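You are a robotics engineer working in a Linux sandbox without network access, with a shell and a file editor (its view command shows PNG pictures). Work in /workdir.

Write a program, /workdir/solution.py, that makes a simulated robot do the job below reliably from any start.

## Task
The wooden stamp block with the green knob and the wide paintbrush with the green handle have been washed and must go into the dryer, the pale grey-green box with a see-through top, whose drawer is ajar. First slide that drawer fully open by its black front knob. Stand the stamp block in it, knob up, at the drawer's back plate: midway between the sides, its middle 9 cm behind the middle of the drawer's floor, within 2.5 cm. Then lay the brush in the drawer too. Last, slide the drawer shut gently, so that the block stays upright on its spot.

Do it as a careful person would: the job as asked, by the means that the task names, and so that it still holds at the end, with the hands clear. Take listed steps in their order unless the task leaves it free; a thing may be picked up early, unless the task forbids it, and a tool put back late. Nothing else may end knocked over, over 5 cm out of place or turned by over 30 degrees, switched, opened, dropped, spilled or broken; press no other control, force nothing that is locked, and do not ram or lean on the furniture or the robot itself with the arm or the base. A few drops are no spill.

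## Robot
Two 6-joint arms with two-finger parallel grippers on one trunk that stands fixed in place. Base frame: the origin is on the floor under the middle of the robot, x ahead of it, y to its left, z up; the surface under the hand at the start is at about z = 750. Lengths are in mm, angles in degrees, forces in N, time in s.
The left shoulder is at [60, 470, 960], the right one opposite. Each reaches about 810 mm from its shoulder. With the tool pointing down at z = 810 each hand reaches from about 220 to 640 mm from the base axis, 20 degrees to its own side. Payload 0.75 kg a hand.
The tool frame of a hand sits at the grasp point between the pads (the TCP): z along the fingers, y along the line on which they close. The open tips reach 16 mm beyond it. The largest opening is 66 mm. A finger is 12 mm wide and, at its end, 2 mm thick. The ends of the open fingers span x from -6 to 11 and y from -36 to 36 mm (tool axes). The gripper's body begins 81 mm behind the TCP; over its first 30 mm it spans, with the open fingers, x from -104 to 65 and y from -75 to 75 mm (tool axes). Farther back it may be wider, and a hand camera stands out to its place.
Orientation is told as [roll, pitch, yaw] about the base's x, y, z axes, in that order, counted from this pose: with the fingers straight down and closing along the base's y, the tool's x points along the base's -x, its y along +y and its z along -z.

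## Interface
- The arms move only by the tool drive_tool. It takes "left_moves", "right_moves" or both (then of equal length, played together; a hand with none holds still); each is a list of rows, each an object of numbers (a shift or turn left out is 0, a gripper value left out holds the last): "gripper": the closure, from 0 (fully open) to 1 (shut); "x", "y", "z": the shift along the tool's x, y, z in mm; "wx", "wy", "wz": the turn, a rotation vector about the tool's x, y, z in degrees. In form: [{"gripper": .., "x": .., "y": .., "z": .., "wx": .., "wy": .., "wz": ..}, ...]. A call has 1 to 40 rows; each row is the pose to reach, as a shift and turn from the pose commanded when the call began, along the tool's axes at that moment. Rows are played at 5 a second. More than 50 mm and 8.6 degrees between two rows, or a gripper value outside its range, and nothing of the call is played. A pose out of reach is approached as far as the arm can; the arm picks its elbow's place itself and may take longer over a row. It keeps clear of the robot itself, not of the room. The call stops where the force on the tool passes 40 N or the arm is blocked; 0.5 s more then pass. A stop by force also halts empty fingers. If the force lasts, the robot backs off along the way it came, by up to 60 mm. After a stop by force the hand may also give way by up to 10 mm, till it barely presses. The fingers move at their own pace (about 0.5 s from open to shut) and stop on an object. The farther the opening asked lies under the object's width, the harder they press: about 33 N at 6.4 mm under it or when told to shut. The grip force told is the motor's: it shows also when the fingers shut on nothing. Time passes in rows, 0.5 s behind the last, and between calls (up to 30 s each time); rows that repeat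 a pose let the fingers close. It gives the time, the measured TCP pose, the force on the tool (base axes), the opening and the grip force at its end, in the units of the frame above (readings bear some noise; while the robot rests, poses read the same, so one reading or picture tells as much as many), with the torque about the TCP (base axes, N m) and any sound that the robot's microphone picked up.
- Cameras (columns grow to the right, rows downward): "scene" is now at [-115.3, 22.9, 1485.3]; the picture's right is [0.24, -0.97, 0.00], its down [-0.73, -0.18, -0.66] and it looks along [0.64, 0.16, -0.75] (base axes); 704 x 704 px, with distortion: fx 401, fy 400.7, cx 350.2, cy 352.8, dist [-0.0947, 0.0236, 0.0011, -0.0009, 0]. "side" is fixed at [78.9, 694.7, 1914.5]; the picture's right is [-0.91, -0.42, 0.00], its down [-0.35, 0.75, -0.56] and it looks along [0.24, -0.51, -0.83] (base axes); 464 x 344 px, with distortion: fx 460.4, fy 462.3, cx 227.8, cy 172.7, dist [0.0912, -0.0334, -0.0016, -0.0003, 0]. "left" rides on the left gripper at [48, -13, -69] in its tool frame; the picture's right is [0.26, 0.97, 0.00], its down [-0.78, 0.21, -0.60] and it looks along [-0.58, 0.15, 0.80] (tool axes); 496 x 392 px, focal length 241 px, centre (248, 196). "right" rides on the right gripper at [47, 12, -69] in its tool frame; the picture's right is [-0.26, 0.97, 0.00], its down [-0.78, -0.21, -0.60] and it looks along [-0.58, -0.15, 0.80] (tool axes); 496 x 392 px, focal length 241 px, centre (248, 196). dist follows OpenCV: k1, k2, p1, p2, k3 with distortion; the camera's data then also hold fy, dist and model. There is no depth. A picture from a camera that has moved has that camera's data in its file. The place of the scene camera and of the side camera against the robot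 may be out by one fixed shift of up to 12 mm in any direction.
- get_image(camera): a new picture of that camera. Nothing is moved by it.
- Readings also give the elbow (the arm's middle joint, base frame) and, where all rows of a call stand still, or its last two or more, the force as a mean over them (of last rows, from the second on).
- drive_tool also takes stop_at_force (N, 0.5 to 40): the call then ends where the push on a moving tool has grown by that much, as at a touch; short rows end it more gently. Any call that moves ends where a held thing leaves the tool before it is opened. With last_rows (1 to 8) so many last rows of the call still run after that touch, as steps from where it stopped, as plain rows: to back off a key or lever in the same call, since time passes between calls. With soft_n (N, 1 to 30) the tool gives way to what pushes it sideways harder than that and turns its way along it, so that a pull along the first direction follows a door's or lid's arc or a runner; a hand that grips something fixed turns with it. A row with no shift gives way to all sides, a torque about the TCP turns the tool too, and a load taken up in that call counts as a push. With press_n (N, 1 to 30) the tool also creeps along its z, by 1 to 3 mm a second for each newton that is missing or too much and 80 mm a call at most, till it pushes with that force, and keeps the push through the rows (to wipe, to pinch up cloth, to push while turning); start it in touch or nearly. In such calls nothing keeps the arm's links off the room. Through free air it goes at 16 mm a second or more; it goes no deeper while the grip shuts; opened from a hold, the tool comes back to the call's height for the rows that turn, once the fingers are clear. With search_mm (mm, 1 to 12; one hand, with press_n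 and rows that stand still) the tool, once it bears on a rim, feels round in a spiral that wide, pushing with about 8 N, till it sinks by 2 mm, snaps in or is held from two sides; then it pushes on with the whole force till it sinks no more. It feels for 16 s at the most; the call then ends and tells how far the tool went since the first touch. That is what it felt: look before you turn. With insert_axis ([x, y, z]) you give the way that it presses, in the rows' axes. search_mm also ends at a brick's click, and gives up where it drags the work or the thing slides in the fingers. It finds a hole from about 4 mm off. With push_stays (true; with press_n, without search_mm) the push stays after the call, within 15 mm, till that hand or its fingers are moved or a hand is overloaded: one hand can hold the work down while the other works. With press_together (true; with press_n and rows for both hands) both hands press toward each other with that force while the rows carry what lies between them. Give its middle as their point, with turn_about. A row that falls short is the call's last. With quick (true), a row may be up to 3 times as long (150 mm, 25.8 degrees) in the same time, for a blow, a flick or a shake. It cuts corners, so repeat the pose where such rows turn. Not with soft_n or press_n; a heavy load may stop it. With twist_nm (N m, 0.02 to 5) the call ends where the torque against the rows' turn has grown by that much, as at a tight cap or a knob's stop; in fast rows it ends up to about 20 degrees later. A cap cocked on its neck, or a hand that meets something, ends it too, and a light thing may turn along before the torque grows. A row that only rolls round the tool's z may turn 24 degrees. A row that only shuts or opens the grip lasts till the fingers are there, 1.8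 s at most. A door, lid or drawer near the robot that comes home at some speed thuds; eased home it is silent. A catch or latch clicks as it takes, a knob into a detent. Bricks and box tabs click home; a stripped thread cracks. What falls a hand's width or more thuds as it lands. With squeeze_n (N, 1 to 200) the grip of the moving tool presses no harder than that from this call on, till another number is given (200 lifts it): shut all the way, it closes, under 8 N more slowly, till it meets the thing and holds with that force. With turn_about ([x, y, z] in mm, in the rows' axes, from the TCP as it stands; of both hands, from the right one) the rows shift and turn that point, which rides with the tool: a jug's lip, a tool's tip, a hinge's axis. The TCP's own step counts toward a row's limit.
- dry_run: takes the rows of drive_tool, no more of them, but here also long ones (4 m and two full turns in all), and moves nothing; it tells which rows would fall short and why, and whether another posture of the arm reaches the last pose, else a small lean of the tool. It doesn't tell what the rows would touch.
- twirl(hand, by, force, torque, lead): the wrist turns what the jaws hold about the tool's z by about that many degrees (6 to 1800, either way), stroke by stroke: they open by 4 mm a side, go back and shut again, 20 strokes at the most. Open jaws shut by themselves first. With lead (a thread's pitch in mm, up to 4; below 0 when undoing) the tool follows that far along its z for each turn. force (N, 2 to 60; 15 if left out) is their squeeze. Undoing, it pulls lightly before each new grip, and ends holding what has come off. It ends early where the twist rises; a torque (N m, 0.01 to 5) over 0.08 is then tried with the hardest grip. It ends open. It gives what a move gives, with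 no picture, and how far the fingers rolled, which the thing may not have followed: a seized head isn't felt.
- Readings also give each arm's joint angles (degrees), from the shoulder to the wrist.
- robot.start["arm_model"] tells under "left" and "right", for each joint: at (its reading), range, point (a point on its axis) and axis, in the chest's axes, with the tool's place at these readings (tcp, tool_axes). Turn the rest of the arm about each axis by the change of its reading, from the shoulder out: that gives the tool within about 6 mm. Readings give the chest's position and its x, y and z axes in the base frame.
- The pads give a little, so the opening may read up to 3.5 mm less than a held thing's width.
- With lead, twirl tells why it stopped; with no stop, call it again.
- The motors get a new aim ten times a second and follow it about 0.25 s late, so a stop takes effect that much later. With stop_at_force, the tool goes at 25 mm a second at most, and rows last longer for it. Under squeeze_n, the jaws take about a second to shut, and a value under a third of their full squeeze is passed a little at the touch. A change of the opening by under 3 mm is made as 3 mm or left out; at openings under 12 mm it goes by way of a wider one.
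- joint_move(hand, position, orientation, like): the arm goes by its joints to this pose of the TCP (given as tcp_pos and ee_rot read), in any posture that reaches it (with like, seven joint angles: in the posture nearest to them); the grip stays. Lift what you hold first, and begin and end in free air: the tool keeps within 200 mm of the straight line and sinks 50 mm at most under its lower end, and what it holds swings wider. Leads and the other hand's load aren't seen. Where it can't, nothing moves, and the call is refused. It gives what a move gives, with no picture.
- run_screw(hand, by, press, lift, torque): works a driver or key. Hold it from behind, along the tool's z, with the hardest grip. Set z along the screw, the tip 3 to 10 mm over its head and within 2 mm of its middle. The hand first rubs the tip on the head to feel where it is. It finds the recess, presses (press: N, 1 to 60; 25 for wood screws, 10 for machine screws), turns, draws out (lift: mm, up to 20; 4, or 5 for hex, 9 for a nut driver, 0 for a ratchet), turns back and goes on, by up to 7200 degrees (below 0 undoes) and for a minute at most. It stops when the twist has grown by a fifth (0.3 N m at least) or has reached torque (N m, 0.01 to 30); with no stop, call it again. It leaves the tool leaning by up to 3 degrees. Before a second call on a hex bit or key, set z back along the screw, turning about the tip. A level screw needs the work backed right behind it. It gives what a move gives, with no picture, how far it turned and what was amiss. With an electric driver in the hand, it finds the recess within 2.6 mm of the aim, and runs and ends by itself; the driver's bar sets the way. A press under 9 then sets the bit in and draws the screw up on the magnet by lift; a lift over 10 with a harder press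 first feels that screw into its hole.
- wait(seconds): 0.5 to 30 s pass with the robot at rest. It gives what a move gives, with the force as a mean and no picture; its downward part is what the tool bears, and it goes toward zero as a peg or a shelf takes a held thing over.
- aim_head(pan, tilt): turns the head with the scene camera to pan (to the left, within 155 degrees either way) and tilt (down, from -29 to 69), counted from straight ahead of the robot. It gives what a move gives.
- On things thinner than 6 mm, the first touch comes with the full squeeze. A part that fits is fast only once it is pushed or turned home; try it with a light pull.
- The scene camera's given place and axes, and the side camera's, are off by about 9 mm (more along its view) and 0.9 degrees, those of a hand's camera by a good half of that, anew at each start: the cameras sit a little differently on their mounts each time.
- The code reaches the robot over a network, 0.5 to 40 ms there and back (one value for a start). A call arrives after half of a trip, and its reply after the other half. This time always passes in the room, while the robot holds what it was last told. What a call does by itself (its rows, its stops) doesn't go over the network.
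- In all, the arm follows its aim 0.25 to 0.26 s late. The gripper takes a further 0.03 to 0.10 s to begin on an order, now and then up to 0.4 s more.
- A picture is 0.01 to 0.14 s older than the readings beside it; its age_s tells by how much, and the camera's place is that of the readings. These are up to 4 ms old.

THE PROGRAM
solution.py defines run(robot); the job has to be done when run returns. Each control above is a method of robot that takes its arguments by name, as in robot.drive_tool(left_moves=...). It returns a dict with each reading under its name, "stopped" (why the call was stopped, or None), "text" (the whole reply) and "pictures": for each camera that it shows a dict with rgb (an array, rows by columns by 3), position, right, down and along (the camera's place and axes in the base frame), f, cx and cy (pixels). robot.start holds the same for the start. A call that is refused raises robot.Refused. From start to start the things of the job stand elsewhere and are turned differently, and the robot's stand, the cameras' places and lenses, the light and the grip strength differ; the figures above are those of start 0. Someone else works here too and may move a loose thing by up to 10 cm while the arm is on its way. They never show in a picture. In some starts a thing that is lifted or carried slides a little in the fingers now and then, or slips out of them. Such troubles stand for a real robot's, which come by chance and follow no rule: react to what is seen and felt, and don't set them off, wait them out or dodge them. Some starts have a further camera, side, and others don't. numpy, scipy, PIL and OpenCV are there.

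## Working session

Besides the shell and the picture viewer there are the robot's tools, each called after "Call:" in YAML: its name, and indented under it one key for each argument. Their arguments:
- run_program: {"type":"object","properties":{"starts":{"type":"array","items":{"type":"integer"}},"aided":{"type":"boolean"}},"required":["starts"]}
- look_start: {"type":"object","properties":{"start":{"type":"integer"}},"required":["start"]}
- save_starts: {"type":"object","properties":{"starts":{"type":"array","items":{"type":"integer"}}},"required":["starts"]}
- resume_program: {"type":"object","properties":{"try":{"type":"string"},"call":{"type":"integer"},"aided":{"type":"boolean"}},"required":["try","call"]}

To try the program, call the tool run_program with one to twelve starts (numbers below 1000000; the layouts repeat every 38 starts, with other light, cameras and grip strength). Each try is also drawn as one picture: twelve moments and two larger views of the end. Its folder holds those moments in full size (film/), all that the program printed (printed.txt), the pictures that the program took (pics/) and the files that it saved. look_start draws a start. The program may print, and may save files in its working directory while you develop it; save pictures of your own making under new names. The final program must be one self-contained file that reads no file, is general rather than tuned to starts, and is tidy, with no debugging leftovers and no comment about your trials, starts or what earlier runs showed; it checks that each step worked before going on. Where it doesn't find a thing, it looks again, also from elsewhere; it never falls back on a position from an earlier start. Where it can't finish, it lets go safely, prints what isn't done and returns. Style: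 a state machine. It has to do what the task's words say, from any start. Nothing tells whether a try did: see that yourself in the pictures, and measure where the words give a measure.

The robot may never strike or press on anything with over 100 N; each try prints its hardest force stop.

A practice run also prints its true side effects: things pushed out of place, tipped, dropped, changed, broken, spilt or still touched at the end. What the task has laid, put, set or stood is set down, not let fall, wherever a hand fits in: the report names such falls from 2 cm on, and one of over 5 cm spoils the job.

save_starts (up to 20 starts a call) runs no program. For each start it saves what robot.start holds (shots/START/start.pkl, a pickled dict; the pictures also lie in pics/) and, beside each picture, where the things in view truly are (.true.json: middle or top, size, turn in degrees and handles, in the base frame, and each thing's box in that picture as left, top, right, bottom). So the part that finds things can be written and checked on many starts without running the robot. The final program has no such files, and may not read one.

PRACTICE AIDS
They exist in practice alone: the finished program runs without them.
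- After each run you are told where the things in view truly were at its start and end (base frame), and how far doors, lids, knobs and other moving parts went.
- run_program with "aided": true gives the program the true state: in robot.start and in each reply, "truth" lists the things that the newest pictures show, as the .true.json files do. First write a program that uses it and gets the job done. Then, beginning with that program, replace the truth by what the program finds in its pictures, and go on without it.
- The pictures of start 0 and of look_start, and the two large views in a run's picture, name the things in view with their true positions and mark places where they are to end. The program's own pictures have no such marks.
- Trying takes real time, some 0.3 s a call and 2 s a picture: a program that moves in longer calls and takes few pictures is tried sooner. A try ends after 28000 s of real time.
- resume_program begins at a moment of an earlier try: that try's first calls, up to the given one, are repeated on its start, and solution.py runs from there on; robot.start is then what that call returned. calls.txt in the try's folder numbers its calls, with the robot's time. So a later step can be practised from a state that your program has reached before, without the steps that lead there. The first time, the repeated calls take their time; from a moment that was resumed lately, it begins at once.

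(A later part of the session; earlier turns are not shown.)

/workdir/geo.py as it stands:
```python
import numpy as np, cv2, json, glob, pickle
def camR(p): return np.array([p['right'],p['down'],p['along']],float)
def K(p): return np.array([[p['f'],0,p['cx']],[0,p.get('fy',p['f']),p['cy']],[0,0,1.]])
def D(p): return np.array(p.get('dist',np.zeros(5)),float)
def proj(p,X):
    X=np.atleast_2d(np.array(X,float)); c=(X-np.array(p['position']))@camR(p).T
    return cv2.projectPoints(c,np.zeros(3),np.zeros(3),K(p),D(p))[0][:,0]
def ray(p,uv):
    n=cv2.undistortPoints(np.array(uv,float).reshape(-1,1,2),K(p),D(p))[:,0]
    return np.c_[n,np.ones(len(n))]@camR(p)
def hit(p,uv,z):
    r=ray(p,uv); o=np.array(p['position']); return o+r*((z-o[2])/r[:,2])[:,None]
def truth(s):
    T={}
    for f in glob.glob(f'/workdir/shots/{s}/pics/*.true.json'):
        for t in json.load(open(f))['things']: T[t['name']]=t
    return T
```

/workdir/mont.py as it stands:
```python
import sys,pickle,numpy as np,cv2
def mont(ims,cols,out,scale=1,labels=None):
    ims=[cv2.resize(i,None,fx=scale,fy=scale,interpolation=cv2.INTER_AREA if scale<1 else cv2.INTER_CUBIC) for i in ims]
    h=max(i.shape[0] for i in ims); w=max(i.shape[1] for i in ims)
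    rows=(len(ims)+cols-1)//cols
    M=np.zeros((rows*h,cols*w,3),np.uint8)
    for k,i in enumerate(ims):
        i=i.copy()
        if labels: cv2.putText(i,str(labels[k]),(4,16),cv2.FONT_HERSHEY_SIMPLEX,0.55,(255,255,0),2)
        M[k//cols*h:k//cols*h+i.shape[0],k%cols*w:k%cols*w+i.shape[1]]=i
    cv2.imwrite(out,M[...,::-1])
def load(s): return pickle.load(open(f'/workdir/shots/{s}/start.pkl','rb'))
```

View /workdir/v/a.png

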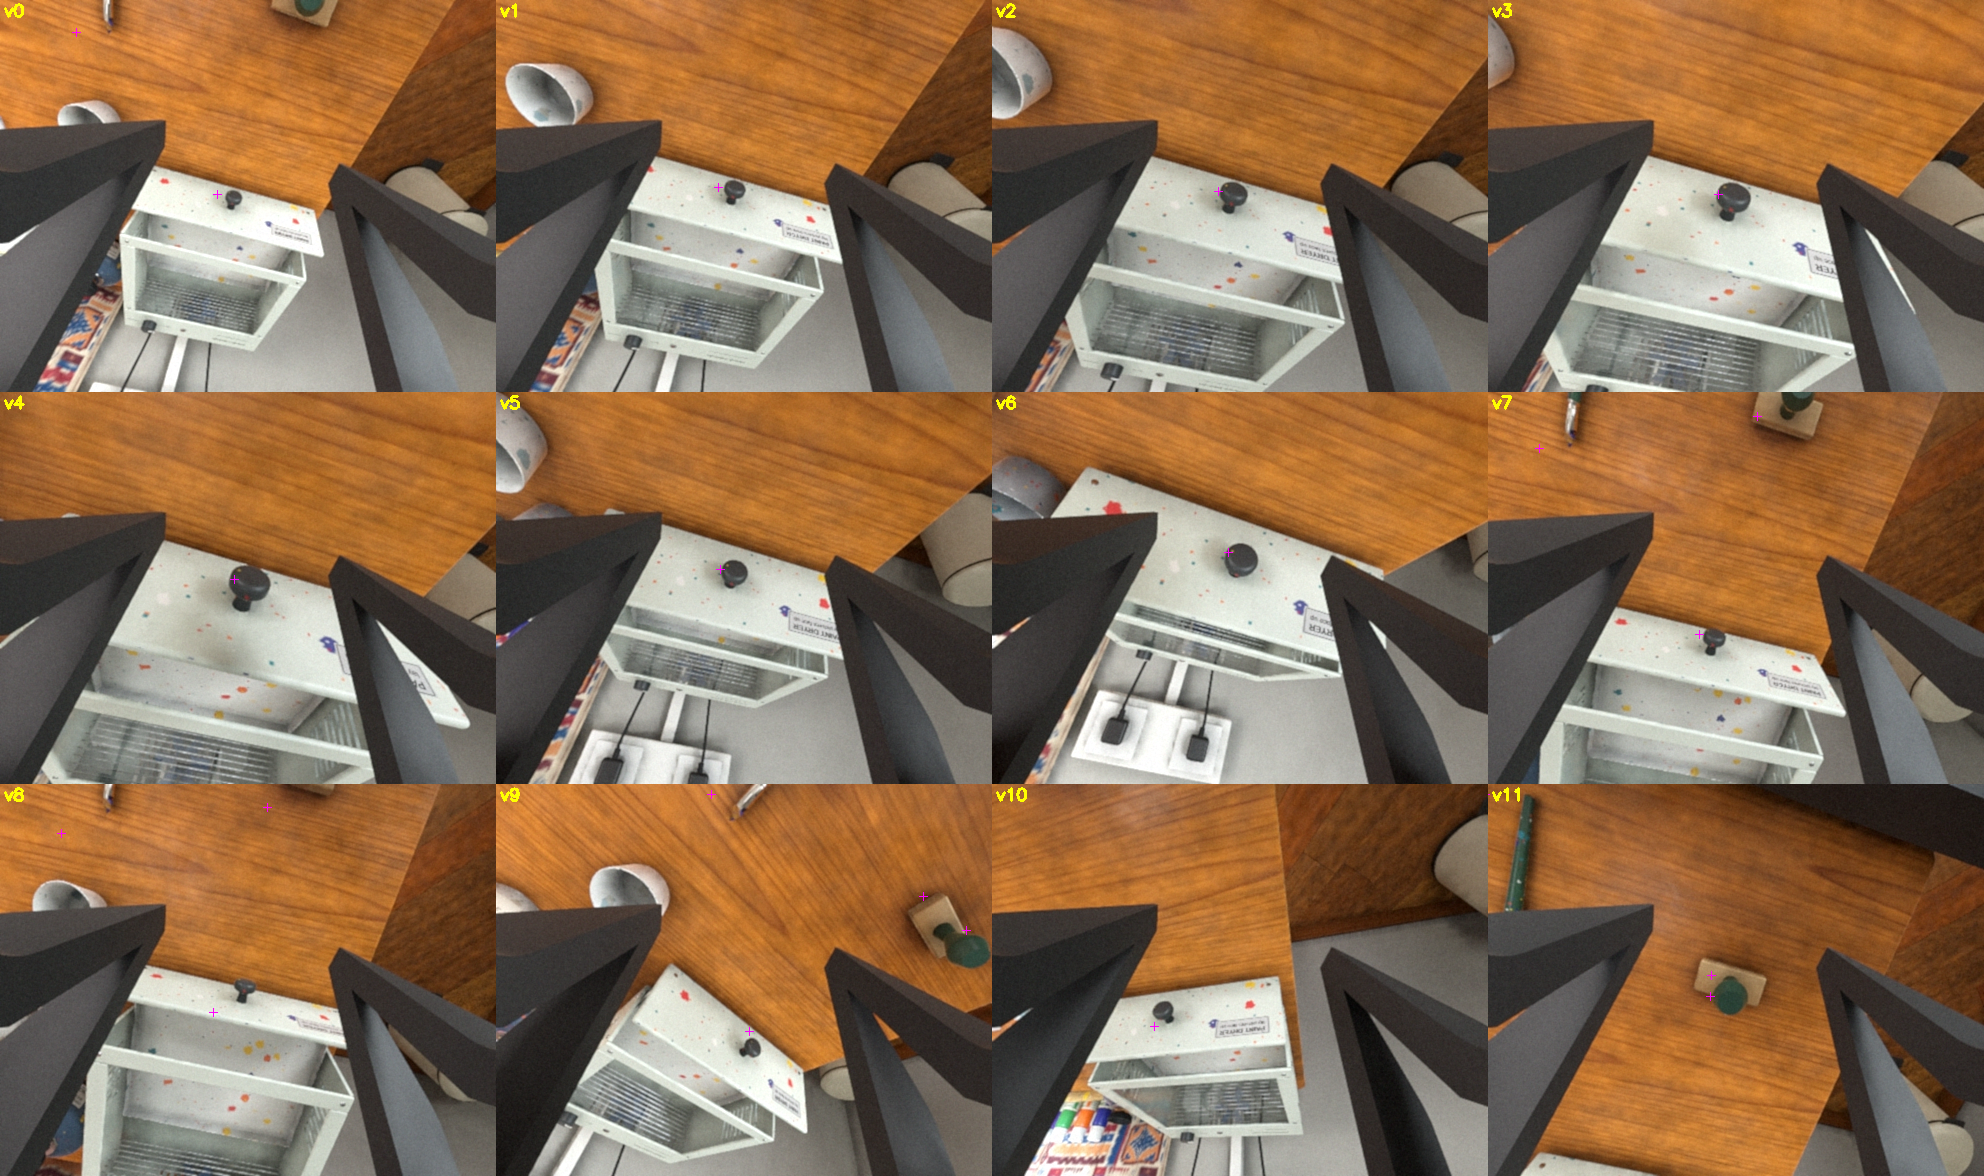

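View /workdir/v/b.png

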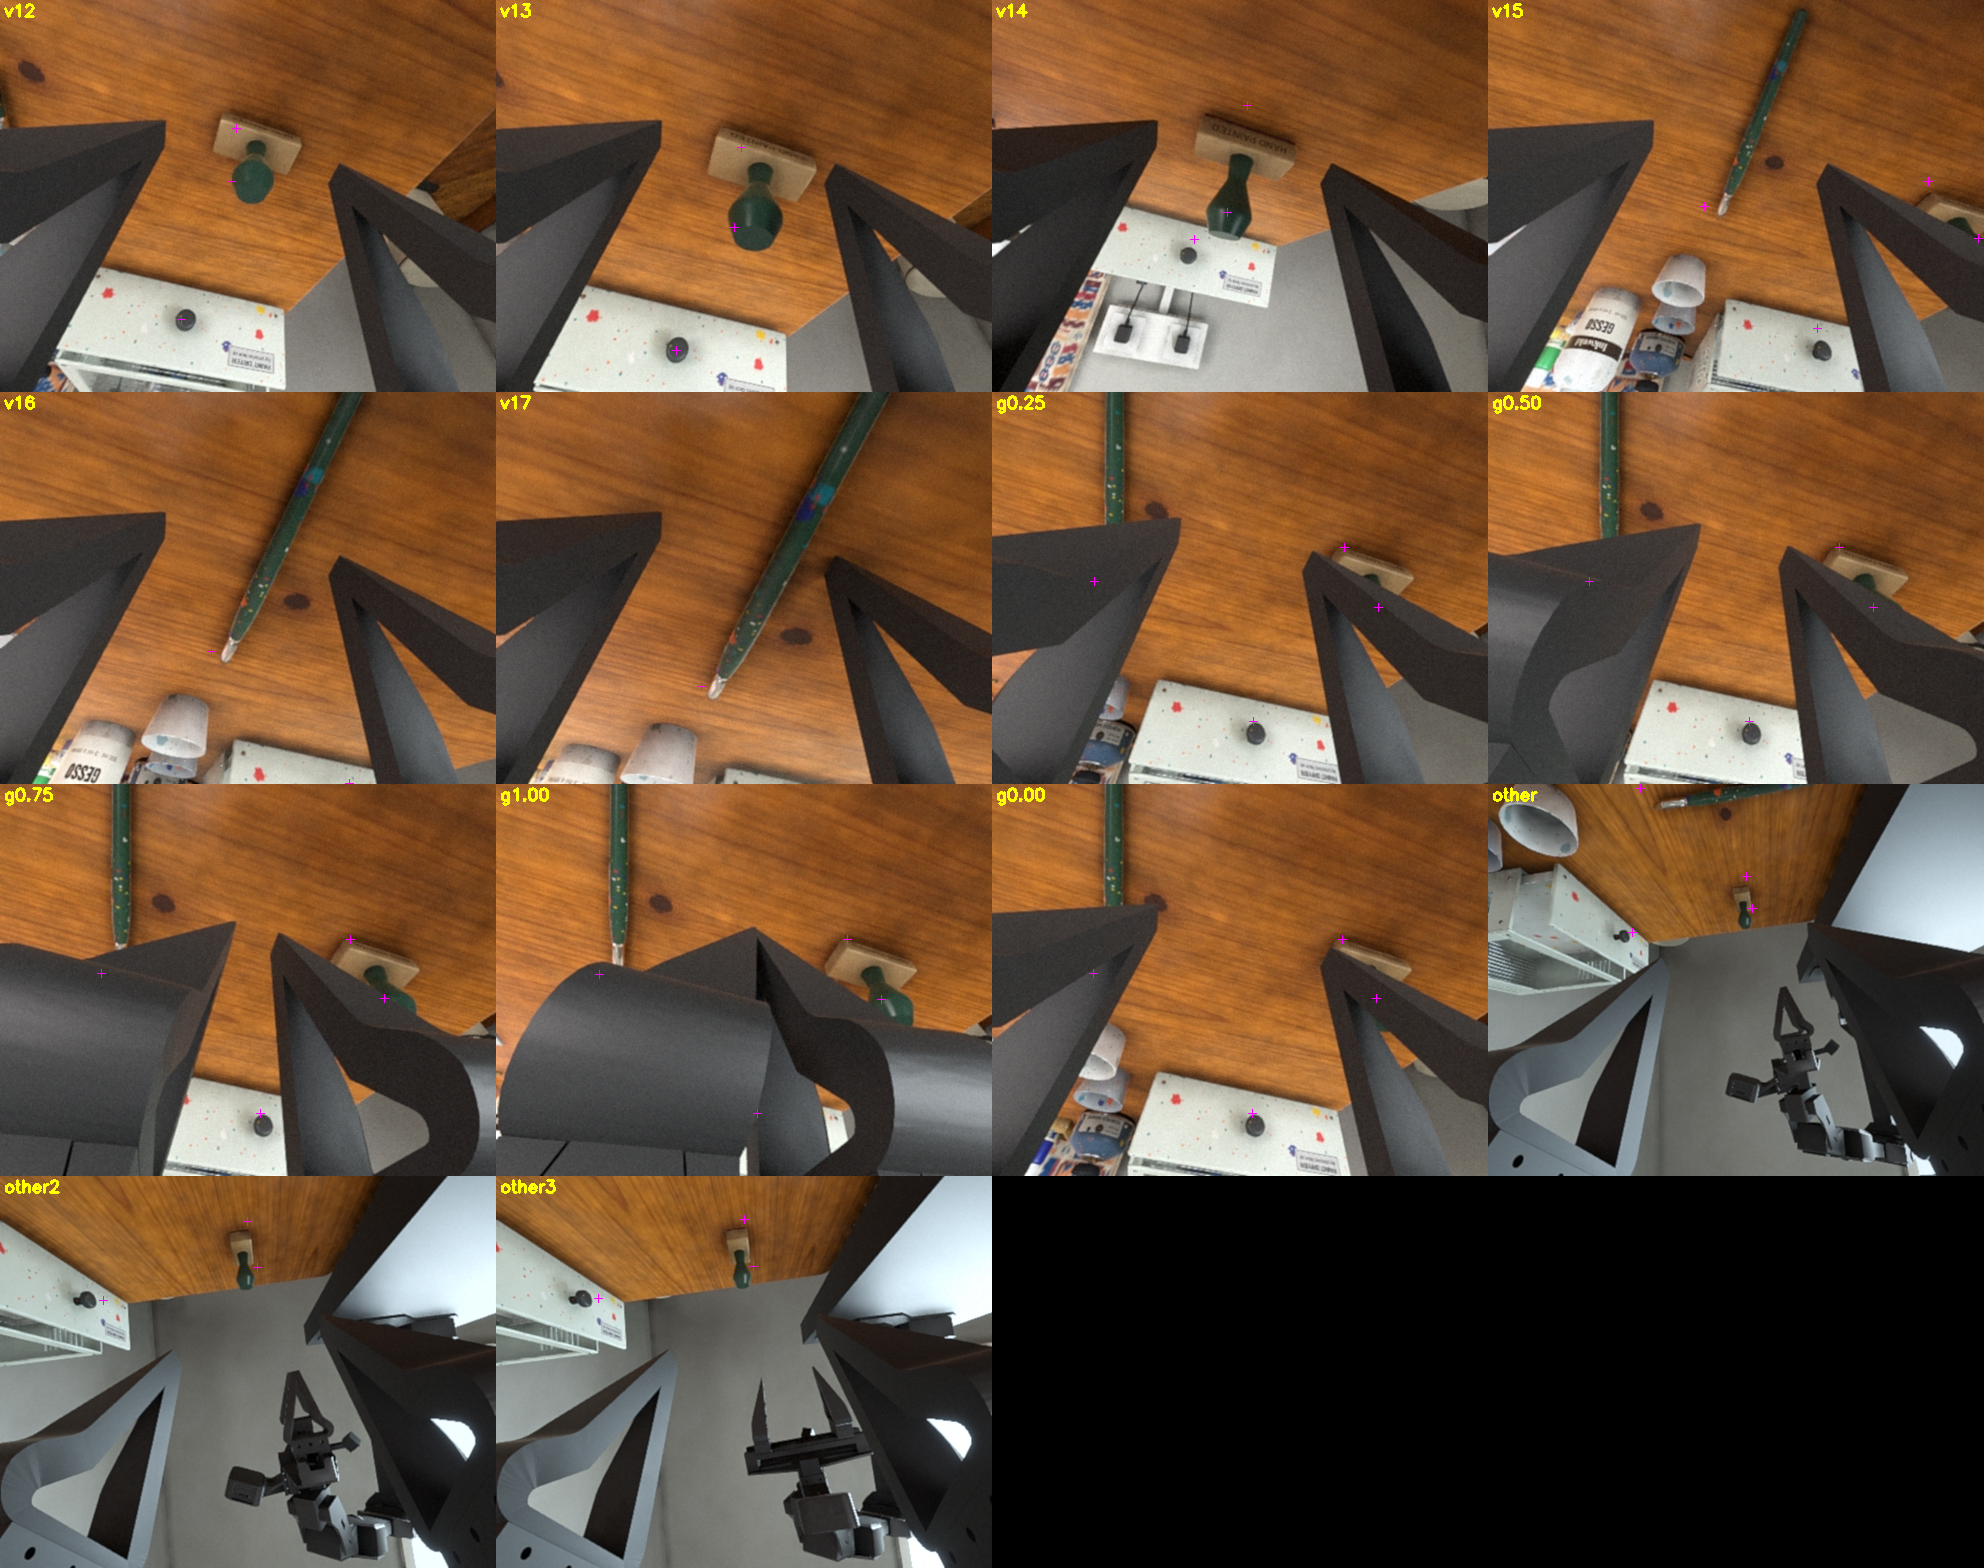

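```bash
cd /workdir; python3 -c "
from mont import *
from geo import *
for k,t in truth(12).items():
    if 'dry' in k: print(t)
L=pickle.load(open('runs/003_start0/log.pkl','rb'))
for t in L[1]['state']['truth']: print(t)
def grid(im,x0,y0,x1,y1,s):
    c=cv2.resize(im[y0:y1,x0:x1],None,fx=s,fy=s,interpolation=cv2.INTER_CUBIC)
    for x in range((x0+19)//20*20,x1,20): 
        X=int((x-x0+.5)*s); cv2.line(c,(X,0),(X,10),(0,255,255)); cv2.putText(c,str(x),(X-10,22),0,0.4,(0,255,255))
    for y in range((y0+19)//20*20,y1,20): 
        Y=int((y-y0+.5)*s); cv2.line(c,(0,Y),(10,Y),(0,255,255)); cv2.putText(c,str(y),(12,Y+4),0,0.4,(0,255,255))
    return c
mont([grid(L[0]['pic']['rgb'],290,210,450,350,6),grid(load(1)['pictures']['side']['rgb'],260,160,464,300,5),grid(L[1]['pic']['rgb'],110,150,340,360,4),grid(load(11)['pictures']['side']['rgb'],0,150,180,320,5)],2,'v/a.png')
"
```

```text
{'name': 'dryer drawer', 'centre': [425.0, 546.0, 782.0], 'handles': [[363.0, 483.0, 808.0]], 'moves': 'slides', 'axis': [-0.71, -0.71, 0.0], 'now': 50.0, 'shut_open': [0.0, 205.0], 'box': [185, 66, 381, 239]}
{'name': 'dryer tray', 'top': [457.0, 578.0, 765.0], 'size': [244.0, 212.0], 'yaw': -45.0}
{'name': 'paint dryer', 'centre': [513.0, 633.0, 802.0], 'size': [270.0, 270.0, 104.0], 'yaw': -45.0, 'tilt': 0, 'foot_top_z': [750.0, 854.0], 'box': [209, 101, 413, 294]}
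{'name': 'dryer dial', 'centre': [646.0, 646.0, 861.0], 'handles': [[646.0, 646.0, 863.0]], 'moves': 'turns', 'axis': [0.0, 0.0, -1.0], 'pivot': [646.0, 646.0, 855.0], 'now': 0.0, 'shut_open': [0.0, 180.0], 'box': [295, 276, 310, 290]}
{'name': 'dryer drawer', 'centre': [637.0, 185.0, 782.0], 'handles': [[548.0, 185.0, 808.0]], 'moves': 'slides', 'axis': [-1.0, 0.0, 0.0], 'now': 50.0, 'shut_open': [0.0, 205.0]}
{'name': 'rubber stamp', 'centre': [325.0, 196.0, 783.0], 'size': [60.0, 28.0, 66.0], 'yaw': -90.0, 'tilt': 0, 'foot_top_z': [750.0, 816.0]}
{'name': 'dryer tray', 'top': [682.0, 185.0, 765.0], 'size': [244.0, 212.0], 'yaw': -90.0}
{'name': 'wide brush', 'centre': [318.0, 2.0, 756.0], 'size': [185.0, 12.0, 12.0], 'yaw': -2.0, 'tilt': 2, 'foot_top_z': [747.0, 764.0]}
{'name': 'gesso cup', 'centre': [520.0, -20.0, 771.0], 'size': [64.0, 61.0, 42.0], 'yaw': -90.0, 'tilt': 0, 'foot_top_z': [750.0, 792.0]}
{'name': 'wheel head', 'centre': [535.0, -430.0, 789.0], 'handles': [[447.0, -430.0, 790.0]], 'moves': 'turns', 'axis': [0.0, 0.0, 1.0], 'pivot': [535.0, -430.0, 781.0], 'now': -0.0, 'shut_open': [0.0, 360.0]}
{'name': 'paint rag', 'centre': [292.0, -605.0, 751.0], 'corners': [[384.0, -672.0, 753.0], [359.0, -514.0, 751.0], [200.0, -539.0, 751.0], [230.0, -697.0, 753.0]], 'top_z': 754.0, 'own_corners': [[200.0, -539.0, 751.0], [230.0, -697.0, 753.0], [384.0, -672.0, 753.0], [359.0, -514.0, 751.0]], 'lies_open': 1.0}
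{'name': 'banding wheel', 'centre': [535.0, -430.0, 765.0], 'size': [120.0, 120.0, 30.0], 'yaw': -90.0, 'tilt': 0, 'foot_top_z': [750.0, 780.0]}
{'name': 'mixing cup', 'centre': [620.0, -15.0, 771.0], 'size': [64.0, 61.0, 42.0], 'yaw': -90.0, 'tilt': 0, 'foot_top_z': [750.0, 792.0]}
{'name': 'gesso pump', 'centre': [659.0, -115.0, 923.0], 'handles': [[670.0, -115.0, 934.0]], 'moves': 'slides', 'axis': [0.0, 0.0, -1.0], 'now': -0.0, 'shut_open': [0.0, 13.0]}
{'name': 'practice canvas board', 'centre': [535.0, -245.0, 752.0], 'size': [150.0, 150.0, 4.0], 'yaw': -86.0, 'tilt': 0, 'foot_top_z': [750.0, 754.0]}
{'name': 'half-done ring painting', 'centre': [490.0, -635.0, 752.0], 'size': [120.0, 120.0, 4.0], 'yaw': -96.0, 'tilt': 0, 'foot_top_z': [750.0, 754.0]}
{'name': 'paint dryer', 'centre': [760.0, 185.0, 802.0], 'size': [270.0, 270.0, 104.0], 'yaw': -90.0, 'tilt': 0, 'foot_top_z': [750.0, 854.0]}
{'name': 'gesso bottle', 'centre': [670.0, -115.0, 820.0], 'size': [78.0, 78.0, 140.0], 'yaw': -90.0, 'tilt': 0, 'foot_top_z': [750.0, 890.0]}
```

View /workdir/v/a.png

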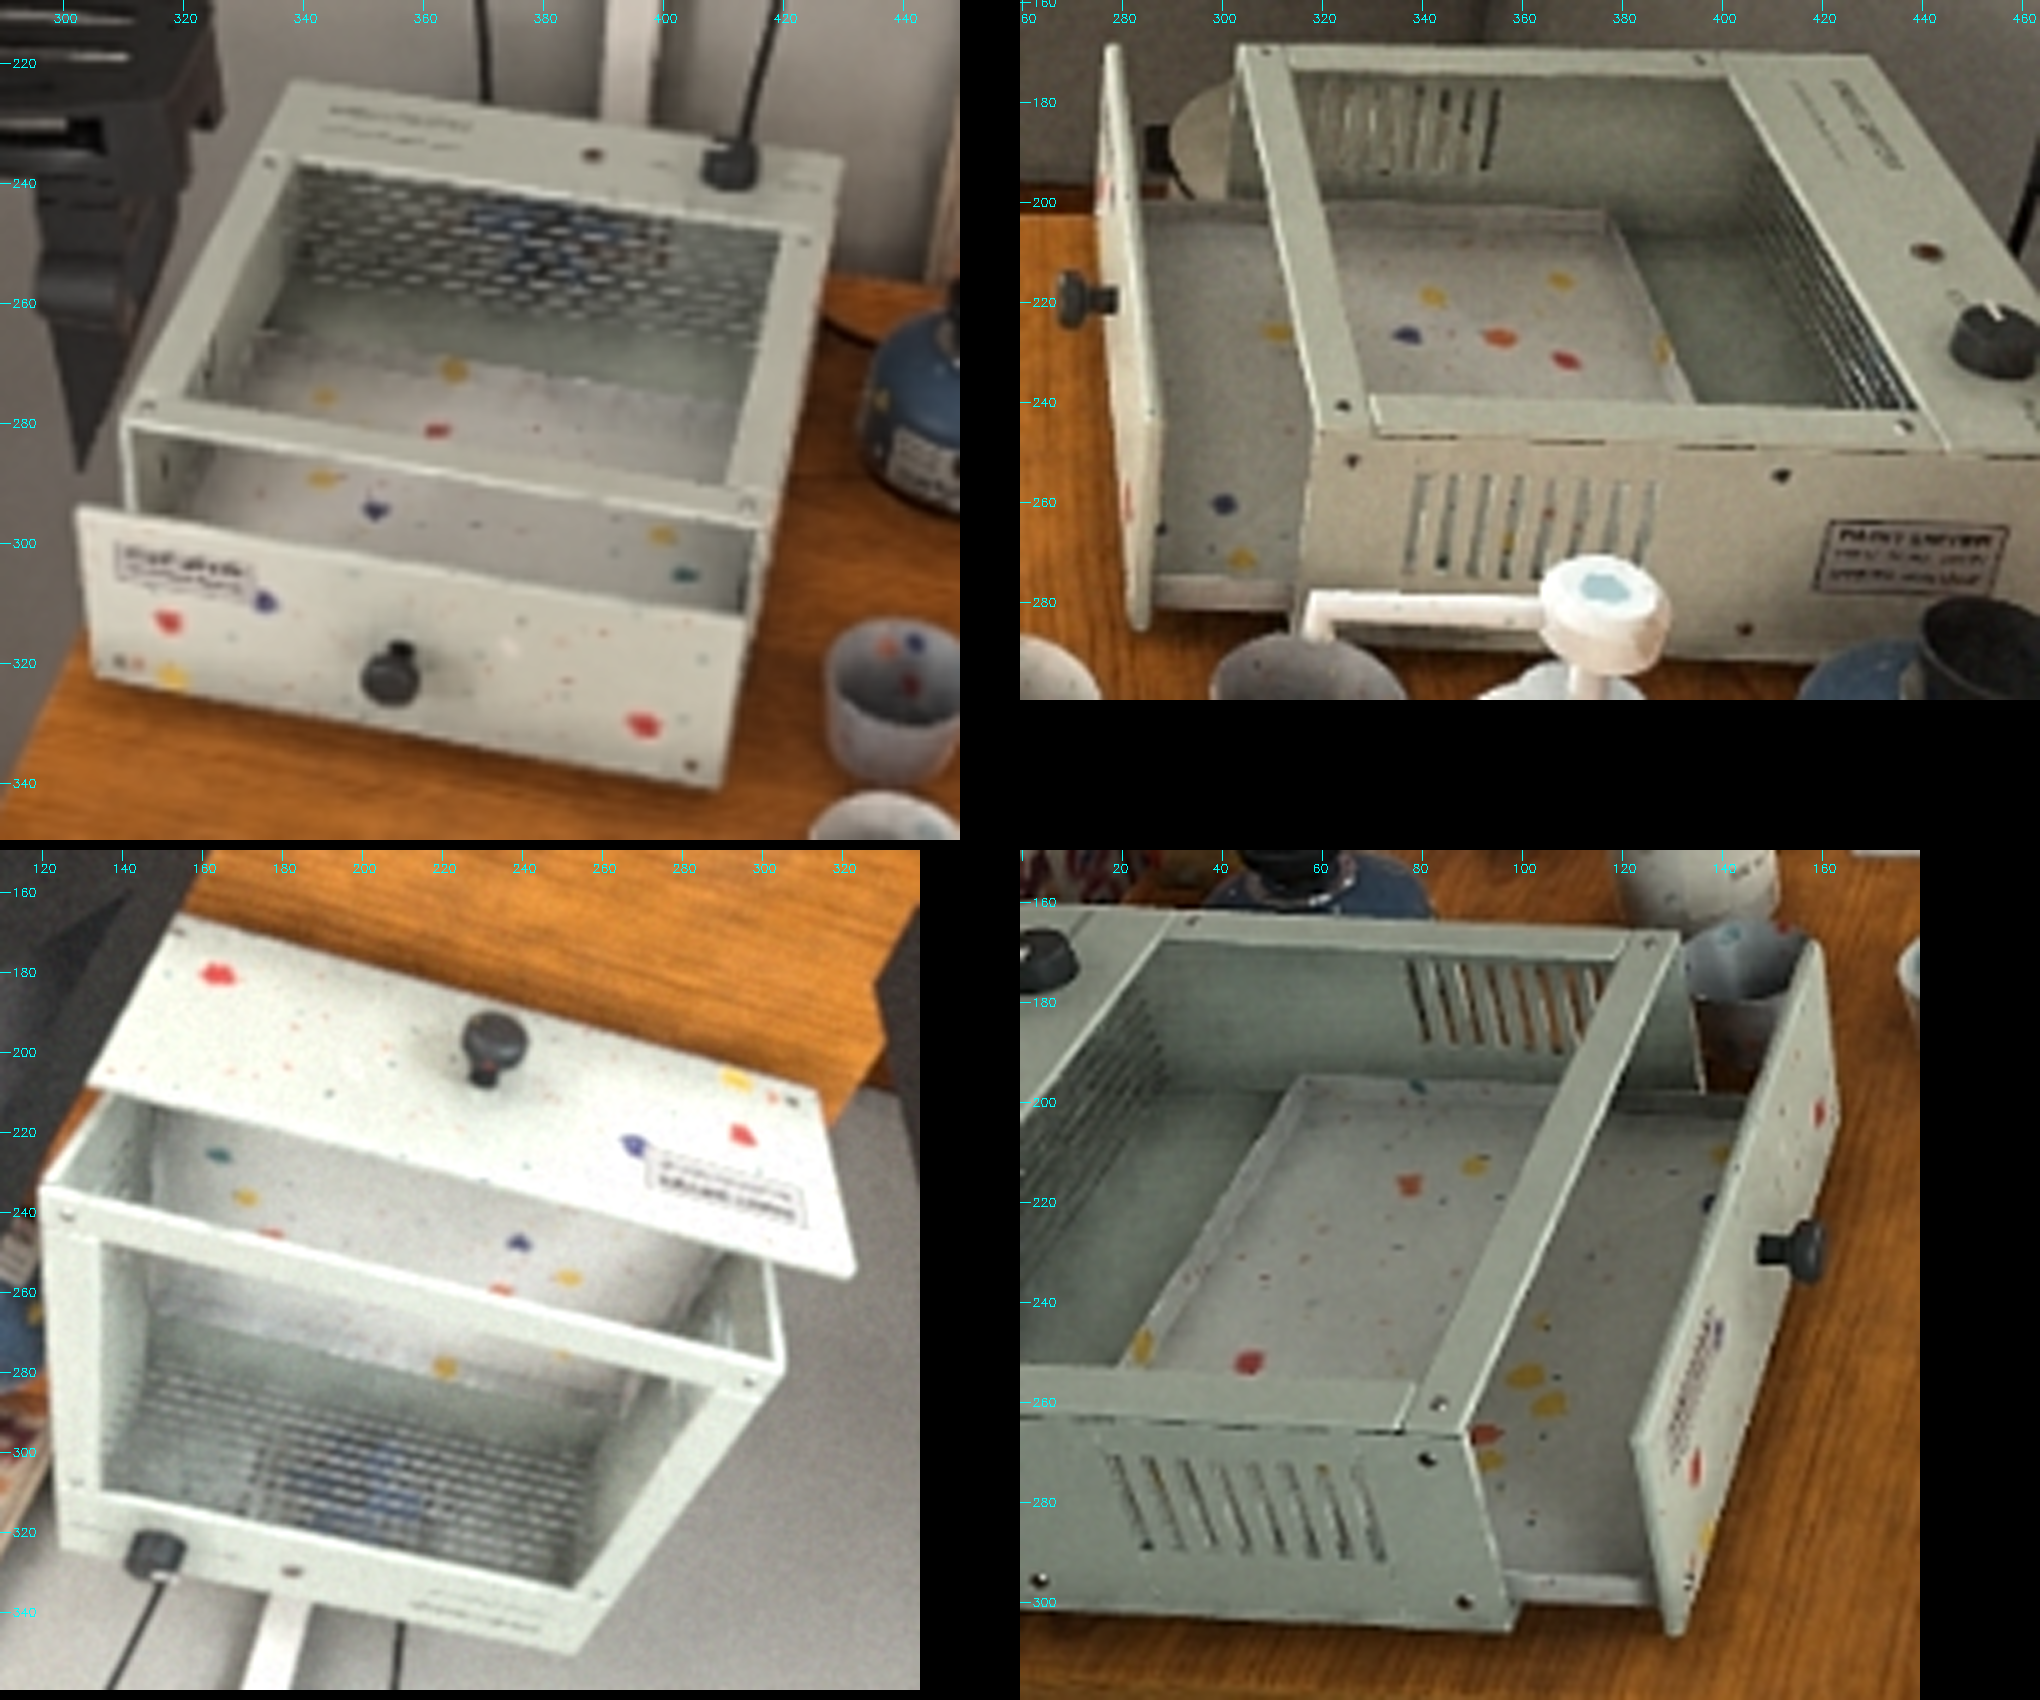

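```bash
cd /workdir; cat > ba0.py <<'E'
from mont import *
from geo import *
from scipy.optimize import least_squares
from scipy.spatial.transform import Rotation as Rot
L=pickle.load(open('runs/003_start0/log.pkl','rb'))
def px(X,Y,x0,y0,s,ox,oy): return [(X-ox)/s+x0-.5,(Y-oy)/s+y0-.5]
views=[]
a=lambda X,Y:px(X,Y,290,210,6,0,0)
views.append((L[0]['pic'],[625,185,750],dict(hfl=a(121,420),hfr=a(770,524),hbl=a(294,80),hbr=a(845,158),ptl=a(75,509),ptr=a(745,620),pbl=a(95,678),pbr=a(720,791),wfl=a(184,398),wfr=a(724,484),wbl=a(297,163),wbr=a(782,232),kn=a(390,679))))
a=lambda X,Y:px(X,Y,260,160,5,1020,0)
views.append((load(1)['pictures']['side'],[625,185,750],dict(hfl=a(1236,44),hfr=a(1317,432),hbl=a(1872,56),ptl=a(1107,44),ptr=a(1147,413),pbr=a(1133,631),wfl=a(1292,70),wfr=a(1370,395),wbl=a(1728,76),wbr=a(1917,410),kn=a(1072,299),tbl=a(1606,212))))
a=lambda X,Y:px(X,Y,110,150,4,0,850)
views.append((L[1]['pic'],[625,185,750],dict(hfl=a(786,1366),hfr=a(38,1183),hbl=a(577,1654),hbr=a(60,1548),ptl=a(857,1272),ptr=a(86,1082),pbl=a(818,1091),pbr=a(178,912),wfl=a(712,1384),wfr=a(102,1243),wbl=a(574,1590),wbr=a(102,1491),kn=a(495,1040))))
a=lambda X,Y:px(X,Y,0,150,5,1020,850)
views.append((load(11)['pictures']['side'],[575,185,750],dict(hfl=a(1464,1437),hfr=a(1680,932),ptl=a(1643,1443),ptr=a(1818,940),pbl=a(1682,1634),pbr=a(1840,1115),wfl=a(1414,1383),wfr=a(1620,958),wbr=a(1155,940),kn=a(1808,1252),tbr=a(1298,1075))))
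names=['pu','pw','pb','pt','wf','wb','ww','ku','tw','tz','tu']
s0=[-55,135,5,104,20,215,115,-77,122,25,163]
def pts(s):
    pu,pw,pb,pt,wf,wb,ww,ku,tw,tz,tu=s
    return dict(hfl=[0,135,104],hfr=[0,-135,104],hbl=[270,135,104],hbr=[270,-135,104],ptl=[pu,pw,pt],ptr=[pu,-pw,pt],pbl=[pu,pw,pb],pbr=[pu,-pw,pb],wfl=[wf,ww,104],wfr=[wf,-ww,104],wbl=[wb,ww,104],wbr=[wb,-ww,104],kn=[ku,0,58],tbl=[tu,tw,tz],tbr=[tu,-tw,tz])
def res(x):
    P=pts(x[:11]); r=[]
    for i,(p,o,c) in enumerate(views):
        d=x[11+6*i:17+6*i]; R=Rot.from_rotvec(d[:3],degrees=True).as_matrix()
        q=dict(p,position=p['position']+d[3:],right=R@p['right'],down=R@p['down'],along=R@p['along'])
        r+=list((proj(q,[np.array(P[k])+o for k in c])-np.array(list(c.values()))).ravel())
    return np.r_[r,(x[:11]-s0)*.01]
o=least_squares(res,np.r_[s0,np.zeros(24)])
print(dict(zip(names,o.x[:11].round(1)))); print(o.x[11:].reshape(-1,6).round(1)); print(np.abs(o.fun).max(),o.fun.std())
E
python3 ba0.py
```

```text
{'pu': np.float64(-55.6), 'pw': np.float64(130.2), 'pb': np.float64(9.5), 'pt': np.float64(103.5), 'wf': np.float64(21.3), 'wb': np.float64(203.4), 'ww': np.float64(113.7), 'ku': np.float64(-74.6), 'tw': np.float64(117.7), 'tz': np.float64(32.5), 'tu': np.float64(166.3)}
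[[  0.   -0.1   0.1   7.2   6.5 -16.1]
 [ -0.5  -0.1  -0.1  -4.1  21.   -8.9]
 [ -3.7  -1.    1.9  -2.2 -15.3   1. ]
 [  1.   -0.6  -0.1   4.8  -2.6  12. ]]
5.82559315689258 0.9878500108695435
```

```bash
cd /workdir; cat > fit0.py <<'E'
import numpy as np, cv2
from scipy.spatial.transform import Rotation as Rot
from scipy.ndimage import map_coordinates
from scipy.optimize import least_squares
from geo import *
SH=dict(pu=-5.5,pk=-1.0,pw=130.,pb=9.,pt=103.,bar=100.,wf=21.,wb=203.,ww=114.,ku=-25.,kr=12.)
def segs(s,o,cam):
    # (a, b, inward direction, housing?)
    f=s['pu']-o;k=s['pk']-o;w=s['pw']
    S=[((f,-w+4,s['pb']),(f,w-4,s['pb']),(0,0,1),0),((k,-w+4,s['pt']),(k,w-4,s['pt']),(0,0,-1),0)]
    for sg in (1,-1):
        u=k if cam[1]*sg>w else f
        S.append(((u,sg*w,s['pb']+4),(u,sg*w,s['pt']-4),(0,-sg,0),0))
        S.append(((s['wf'],sg*s['ww'],104),(s['wb'],sg*s['ww'],104),(0,sg,0),1))
        if cam[1]*sg<135: S.append(((0,sg*135,104),(270,sg*135,104),(0,-sg,0),1))
    S.append(((0,-128,s['bar']),(0,128,s['bar']),(0,0,1),1))
    S.append(((s['wf'],-s['ww'],104),(s['wf'],s['ww'],104),(-1,0,0),1))
    S.append(((s['wb'],-s['ww'],104),(s['wb'],s['ww'],104),(1,0,0),1))
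    S.append(((270,-135,104),(270,135,104),(-1,0,0),1))
    return S
def samples(s,o,cam):
    P=[];T=[];I=[];ID=[]
    for j,(a,b,i,h) in enumerate(segs(s,o,cam)):
        a=np.array(a,float);b=np.array(b,float); n=30 if j<2 else 14
        t=(np.arange(n)+.5)/n
        P.append(a+t[:,None]*(b-a));T.append(np.tile((b-a)/np.linalg.norm(b-a),(n,1)));I.append(np.tile(i,(n,1)));ID+= [h]*n
    return np.vstack(P),np.vstack(T),np.vstack(I).astype(float),np.array(ID)
def pr(p,R,c,X):
    q=(X-c)@R.T; z=np.maximum(q[:,2],1); x=q[:,0]/z;y=q[:,1]/z
    if 'dist' in p:
        k1,k2,p1,p2,_=p['dist'];r2=x*x+y*y;g=1+k1*r2+k2*r2*r2
        x,y=x*g+2*p1*x*y+p2*(r2+2*x*x),y*g+p1*(r2+2*y*y)+2*p2*x*y
    return np.c_[p['f']*x+p['cx']-OFF,p.get('fy',p['f'])*y+p['cy']-OFF]
OFF=0.5
def feat(rgb): return np.log(cv2.GaussianBlur(rgb[...,2].astype(np.float32),(0,0),0.8)+25)
FING=[[(0,122),(168,116),(170,148),(36,392),(0,392)],[(338,159),(325,183),(372,392),(496,392),(496,245)]]
def fmask(p,cam):
    m=np.zeros(p['rgb'].shape[:2],np.uint8)
    if cam in('left','right'):
        for q in FING: cv2.fillPoly(m,[np.array(q)],1)
        m=cv2.dilate(m,np.ones((9,9)))
        if cam=='right': m=m[:,::-1]
    return m
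def match(p,F,m,R,c,s,o,rng):
    P,T,I,H=samples(s,o,c)
    u=pr(p,R,c,P);t=pr(p,R,c,P+T)-u;i=pr(p,R,c,P+I)-u
    n=np.c_[-t[:,1],t[:,0]];n/=np.linalg.norm(n,axis=1)[:,None]+1e-9;n*=np.sign((n*i).sum(1))[:,None]
    h,w=F.shape
    ok=(u[:,0]>2)&(u[:,0]<w-3)&(u[:,1]>2)&(u[:,1]<h-3)&((P-c)@R[2]>20)
    ui=np.clip(u,0,[w-1,h-1]).astype(int); ok&=m[ui[:,1],ui[:,0]]==0
    k=(-o-3-c[0])/(P[:,0]-c[0]+1e-9);Q=c+(P-c)*k[:,None]
    ok&=~((H==1)&(k>0)&(k<1)&(abs(Q[:,1])<135)&(Q[:,2]<108))
    d=np.arange(-rng-1,rng+1.01,.5)
    q=u[:,None]+n[:,None]*d[None,:,None]
    V=map_coordinates(F,[q[...,1],q[...,0]],order=1,mode='nearest'); V=np.exp(V)
    G=(V[:,4:]-V[:,:-4])/V.max(1)[:,None];dd=d[2:-2]
    G=G*(1-.4*(dd/rng)**2)
    j=np.clip(G.argmax(1),1,len(dd)-2);r=np.arange(len(j));g=G[r,j]
    a,b=G[r,j-1],G[r,j+1]; sub=np.clip(.5*(a-b)/np.minimum(a-2*g+b,-1e-9),-1,1)
    ok&=g>.04
    return ok,n,u+n*(dd[j]+.5*sub)[:,None]
def knob(p,m,near,rad):
    g=cv2.GaussianBlur(p['rgb'].max(2).astype(np.float32),(0,0),1)
    b=cv2.GaussianBlur(p['rgb'][...,2].astype(np.float32),(0,0),1)
    r=int(rad*2.2);y,x=np.mgrid[-r:r+1,-r:r+1];d=np.hypot(x,y)
    k1=(d<rad*.8)*1.;k2=((d>rad*1.4)&(d<rad*2.1))*1.
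    S=cv2.filter2D(b,-1,k2/k2.sum())-cv2.filter2D(g,-1,k1/k1.sum())*1.5
    y,x=np.mgrid[:S.shape[0],:S.shape[1]];S[np.hypot(x-near[0],y-near[1])>55]=-999;S[m>0]=-999
    return np.array(np.unravel_index(S.argmax(),S.shape)[::-1],float),S.max()
def todry(p,org,yaw):
    Z=Rot.from_euler('z',yaw,degrees=True).as_matrix()
    return camR(p)@Z,Z.T@(p['position']-np.array(org))
def fit(p,cam,org,yaw,o,s=SH):
    R0,c0=todry(p,org,yaw);R0=Rot.from_matrix(R0).as_matrix();F=feat(p['rgb']);m=fmask(p,cam)
    kp=np.array([[s['ku']-o,0,58]]);u=pr(p,R0,c0,kp)[0];dist=np.linalg.norm(kp-c0)
    k,sc=knob(p,m,u,p['f']*12/dist)
    if sc<0: return None
    a=ray(p,[k])[0]@camR(p).T;b=R0@(kp[0]-c0);a/=np.linalg.norm(a);b/=np.linalg.norm(b)
    R1=Rot.from_rotvec(np.cross(b,a)).as_matrix()@R0;c=c0;R=R1
    for rng in (12,10,8,6,4,3,2.5):
        ok,n,q=match(p,F,m,R,c,s,o,rng);P=samples(s,o,c)[0]
        if ok.sum()<20: return None
        def pose(x): return R0@Rot.from_rotvec(x[:3],degrees=True).as_matrix().T,c0+x[3:]
        def res(x):
            R,c=pose(x);return np.r_[((pr(p,R,c,P[ok])-q[ok])*n[ok]).sum(1),(pr(p,R,c,kp)[0]-k)*.4,x[:3]/8,x[3:]/25]
        x=least_squares(res,np.r_[Rot.from_matrix(R.T@R0).as_rotvec(degrees=True),c-c0],loss='cauchy',f_scale=rng/4,x_scale=[1]*3+[4]*3).x
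        R,c=pose(x)
    r=res(x)[:-8]
    return dict(R=R,c=c,x=x,ok=ok,n=n,q=q,inl=(abs(r)<1).sum(),rms=np.median(abs(r)),k=k,p=p,o=o,cam=cam)
def draw(f,s=SH,sc=2):
    im=cv2.resize(f['p']['rgb'],None,fx=sc,fy=sc,interpolation=cv2.INTER_CUBIC)
    P=samples(s,f['o'],f['c'])[0];u=pr(f['p'],f['R'],f['c'],P)
    for a,o in zip(u,f['ok']):
        if abs(a).max()<2000: cv2.circle(im,tuple(((a+.5)*sc).astype(int).tolist()),2,(255,0,255) if o else (0,128,255),-1)
    return im
E
cat > t1.py <<'E'
from mont import *
from fit0 import *
L=pickle.load(open('runs/003_start0/log.pkl','rb'))
ims=[]
for e in L[1:17]:
    f=fit(e['pic'],e['cam'],[625,185,750],0,50)
    if f: print(e['tag'],f['x'].round(1),f['inl'],f['ok'].sum(),f['rms'].round(2),e['state']['left_joint angles']); ims.append(draw(f,sc=1))
mont(ims,4,'v/a.png')
E
python3 t1.py
```

```text
v0 [-4.3 -1.1  1.3 -0.1 -8.3 -2.2] 148 177 0.29 [40.0, 16.6, 0.0, 78.7, 0.1, 84.9, 39.8]
v1 [-4.6 -1.3  1.2  0.2 -2.8 -1.5] 136 149 0.26 [36.4, 26.0, 0.0, 73.7, 0.1, 80.6, 36.2]
v2 [-4.6 -1.6  1.4  0.1 -1.  -2. ] 92 126 0.31 [34.4, 33.8, 0.0, 70.5, 0.1, 76.1, 34.2]
v3 [-5.4 -1.3  1.3  0.7  3.7  0.4] 67 86 0.36 [33.2, 39.2, 0.0, 66.7, 0.1, 74.5, 33.0]
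v4 [  3.4   0.8   5.9  17.  -15.3 -12.7] 27 35 0.2 [32.0, 44.1, 0.0, 61.6, 0.1, 74.7, 31.8]
v5 [-4.8 -0.7  1.  -1.  -3.3  1.9] 108 134 0.21 [41.3, 22.1, 0.0, 95.1, -16.8, 50.5, 50.5]
v6 [-5.2 -0.1  0.1 -2.7  3.2  1.9] 113 134 0.29 [41.4, 25.9, 0.0, 99.3, -34.1, 35.9, 66.5]
v7 [-5.4 -1.2  0.9  1.6  3.8 -6.4] 78 99 0.19 [32.0, 39.8, 0.0, 52.5, 10.7, 104.6, 33.0]
v9 [-5.  -0.2  0.3 -1.8  5.4  0.4] 118 168 0.35 [51.4, 39.2, 0.0, 56.6, -4.6, 80.9, 82.0]
v10 [ -3.3  -2.8   3.1  -3.1 -17.2  -3.8] 132 173 0.46 [24.2, 7.5, 0.0, 108.6, -2.3, 60.0, -4.6]
v12 [-4.5  0.3  1.8  1.8 -8.5  3.1] 109 109 0.13 [51.8, 11.0, 0.0, 117.5, -5.9, 49.3, 55.7]
v13 [-5.   0.2  0.6  3.6  2.7  1.6] 40 40 0.04 [51.4, 16.1, 0.0, 119.4, -6.8, 40.3, 56.3]
v14 [-3.1  3.4  1.  -9.6 -5.2 -1.3] 66 67 0.06 [68.5, 15.4, 0.0, 132.9, -66.9, 36.4, 126.4]
v15 [-4.5  2.7  1.5  3.8 -3.3  9.2] 45 47 0.12 [66.5, 36.6, 0.0, 73.0, -6.1, 68.0, 68.3]
```

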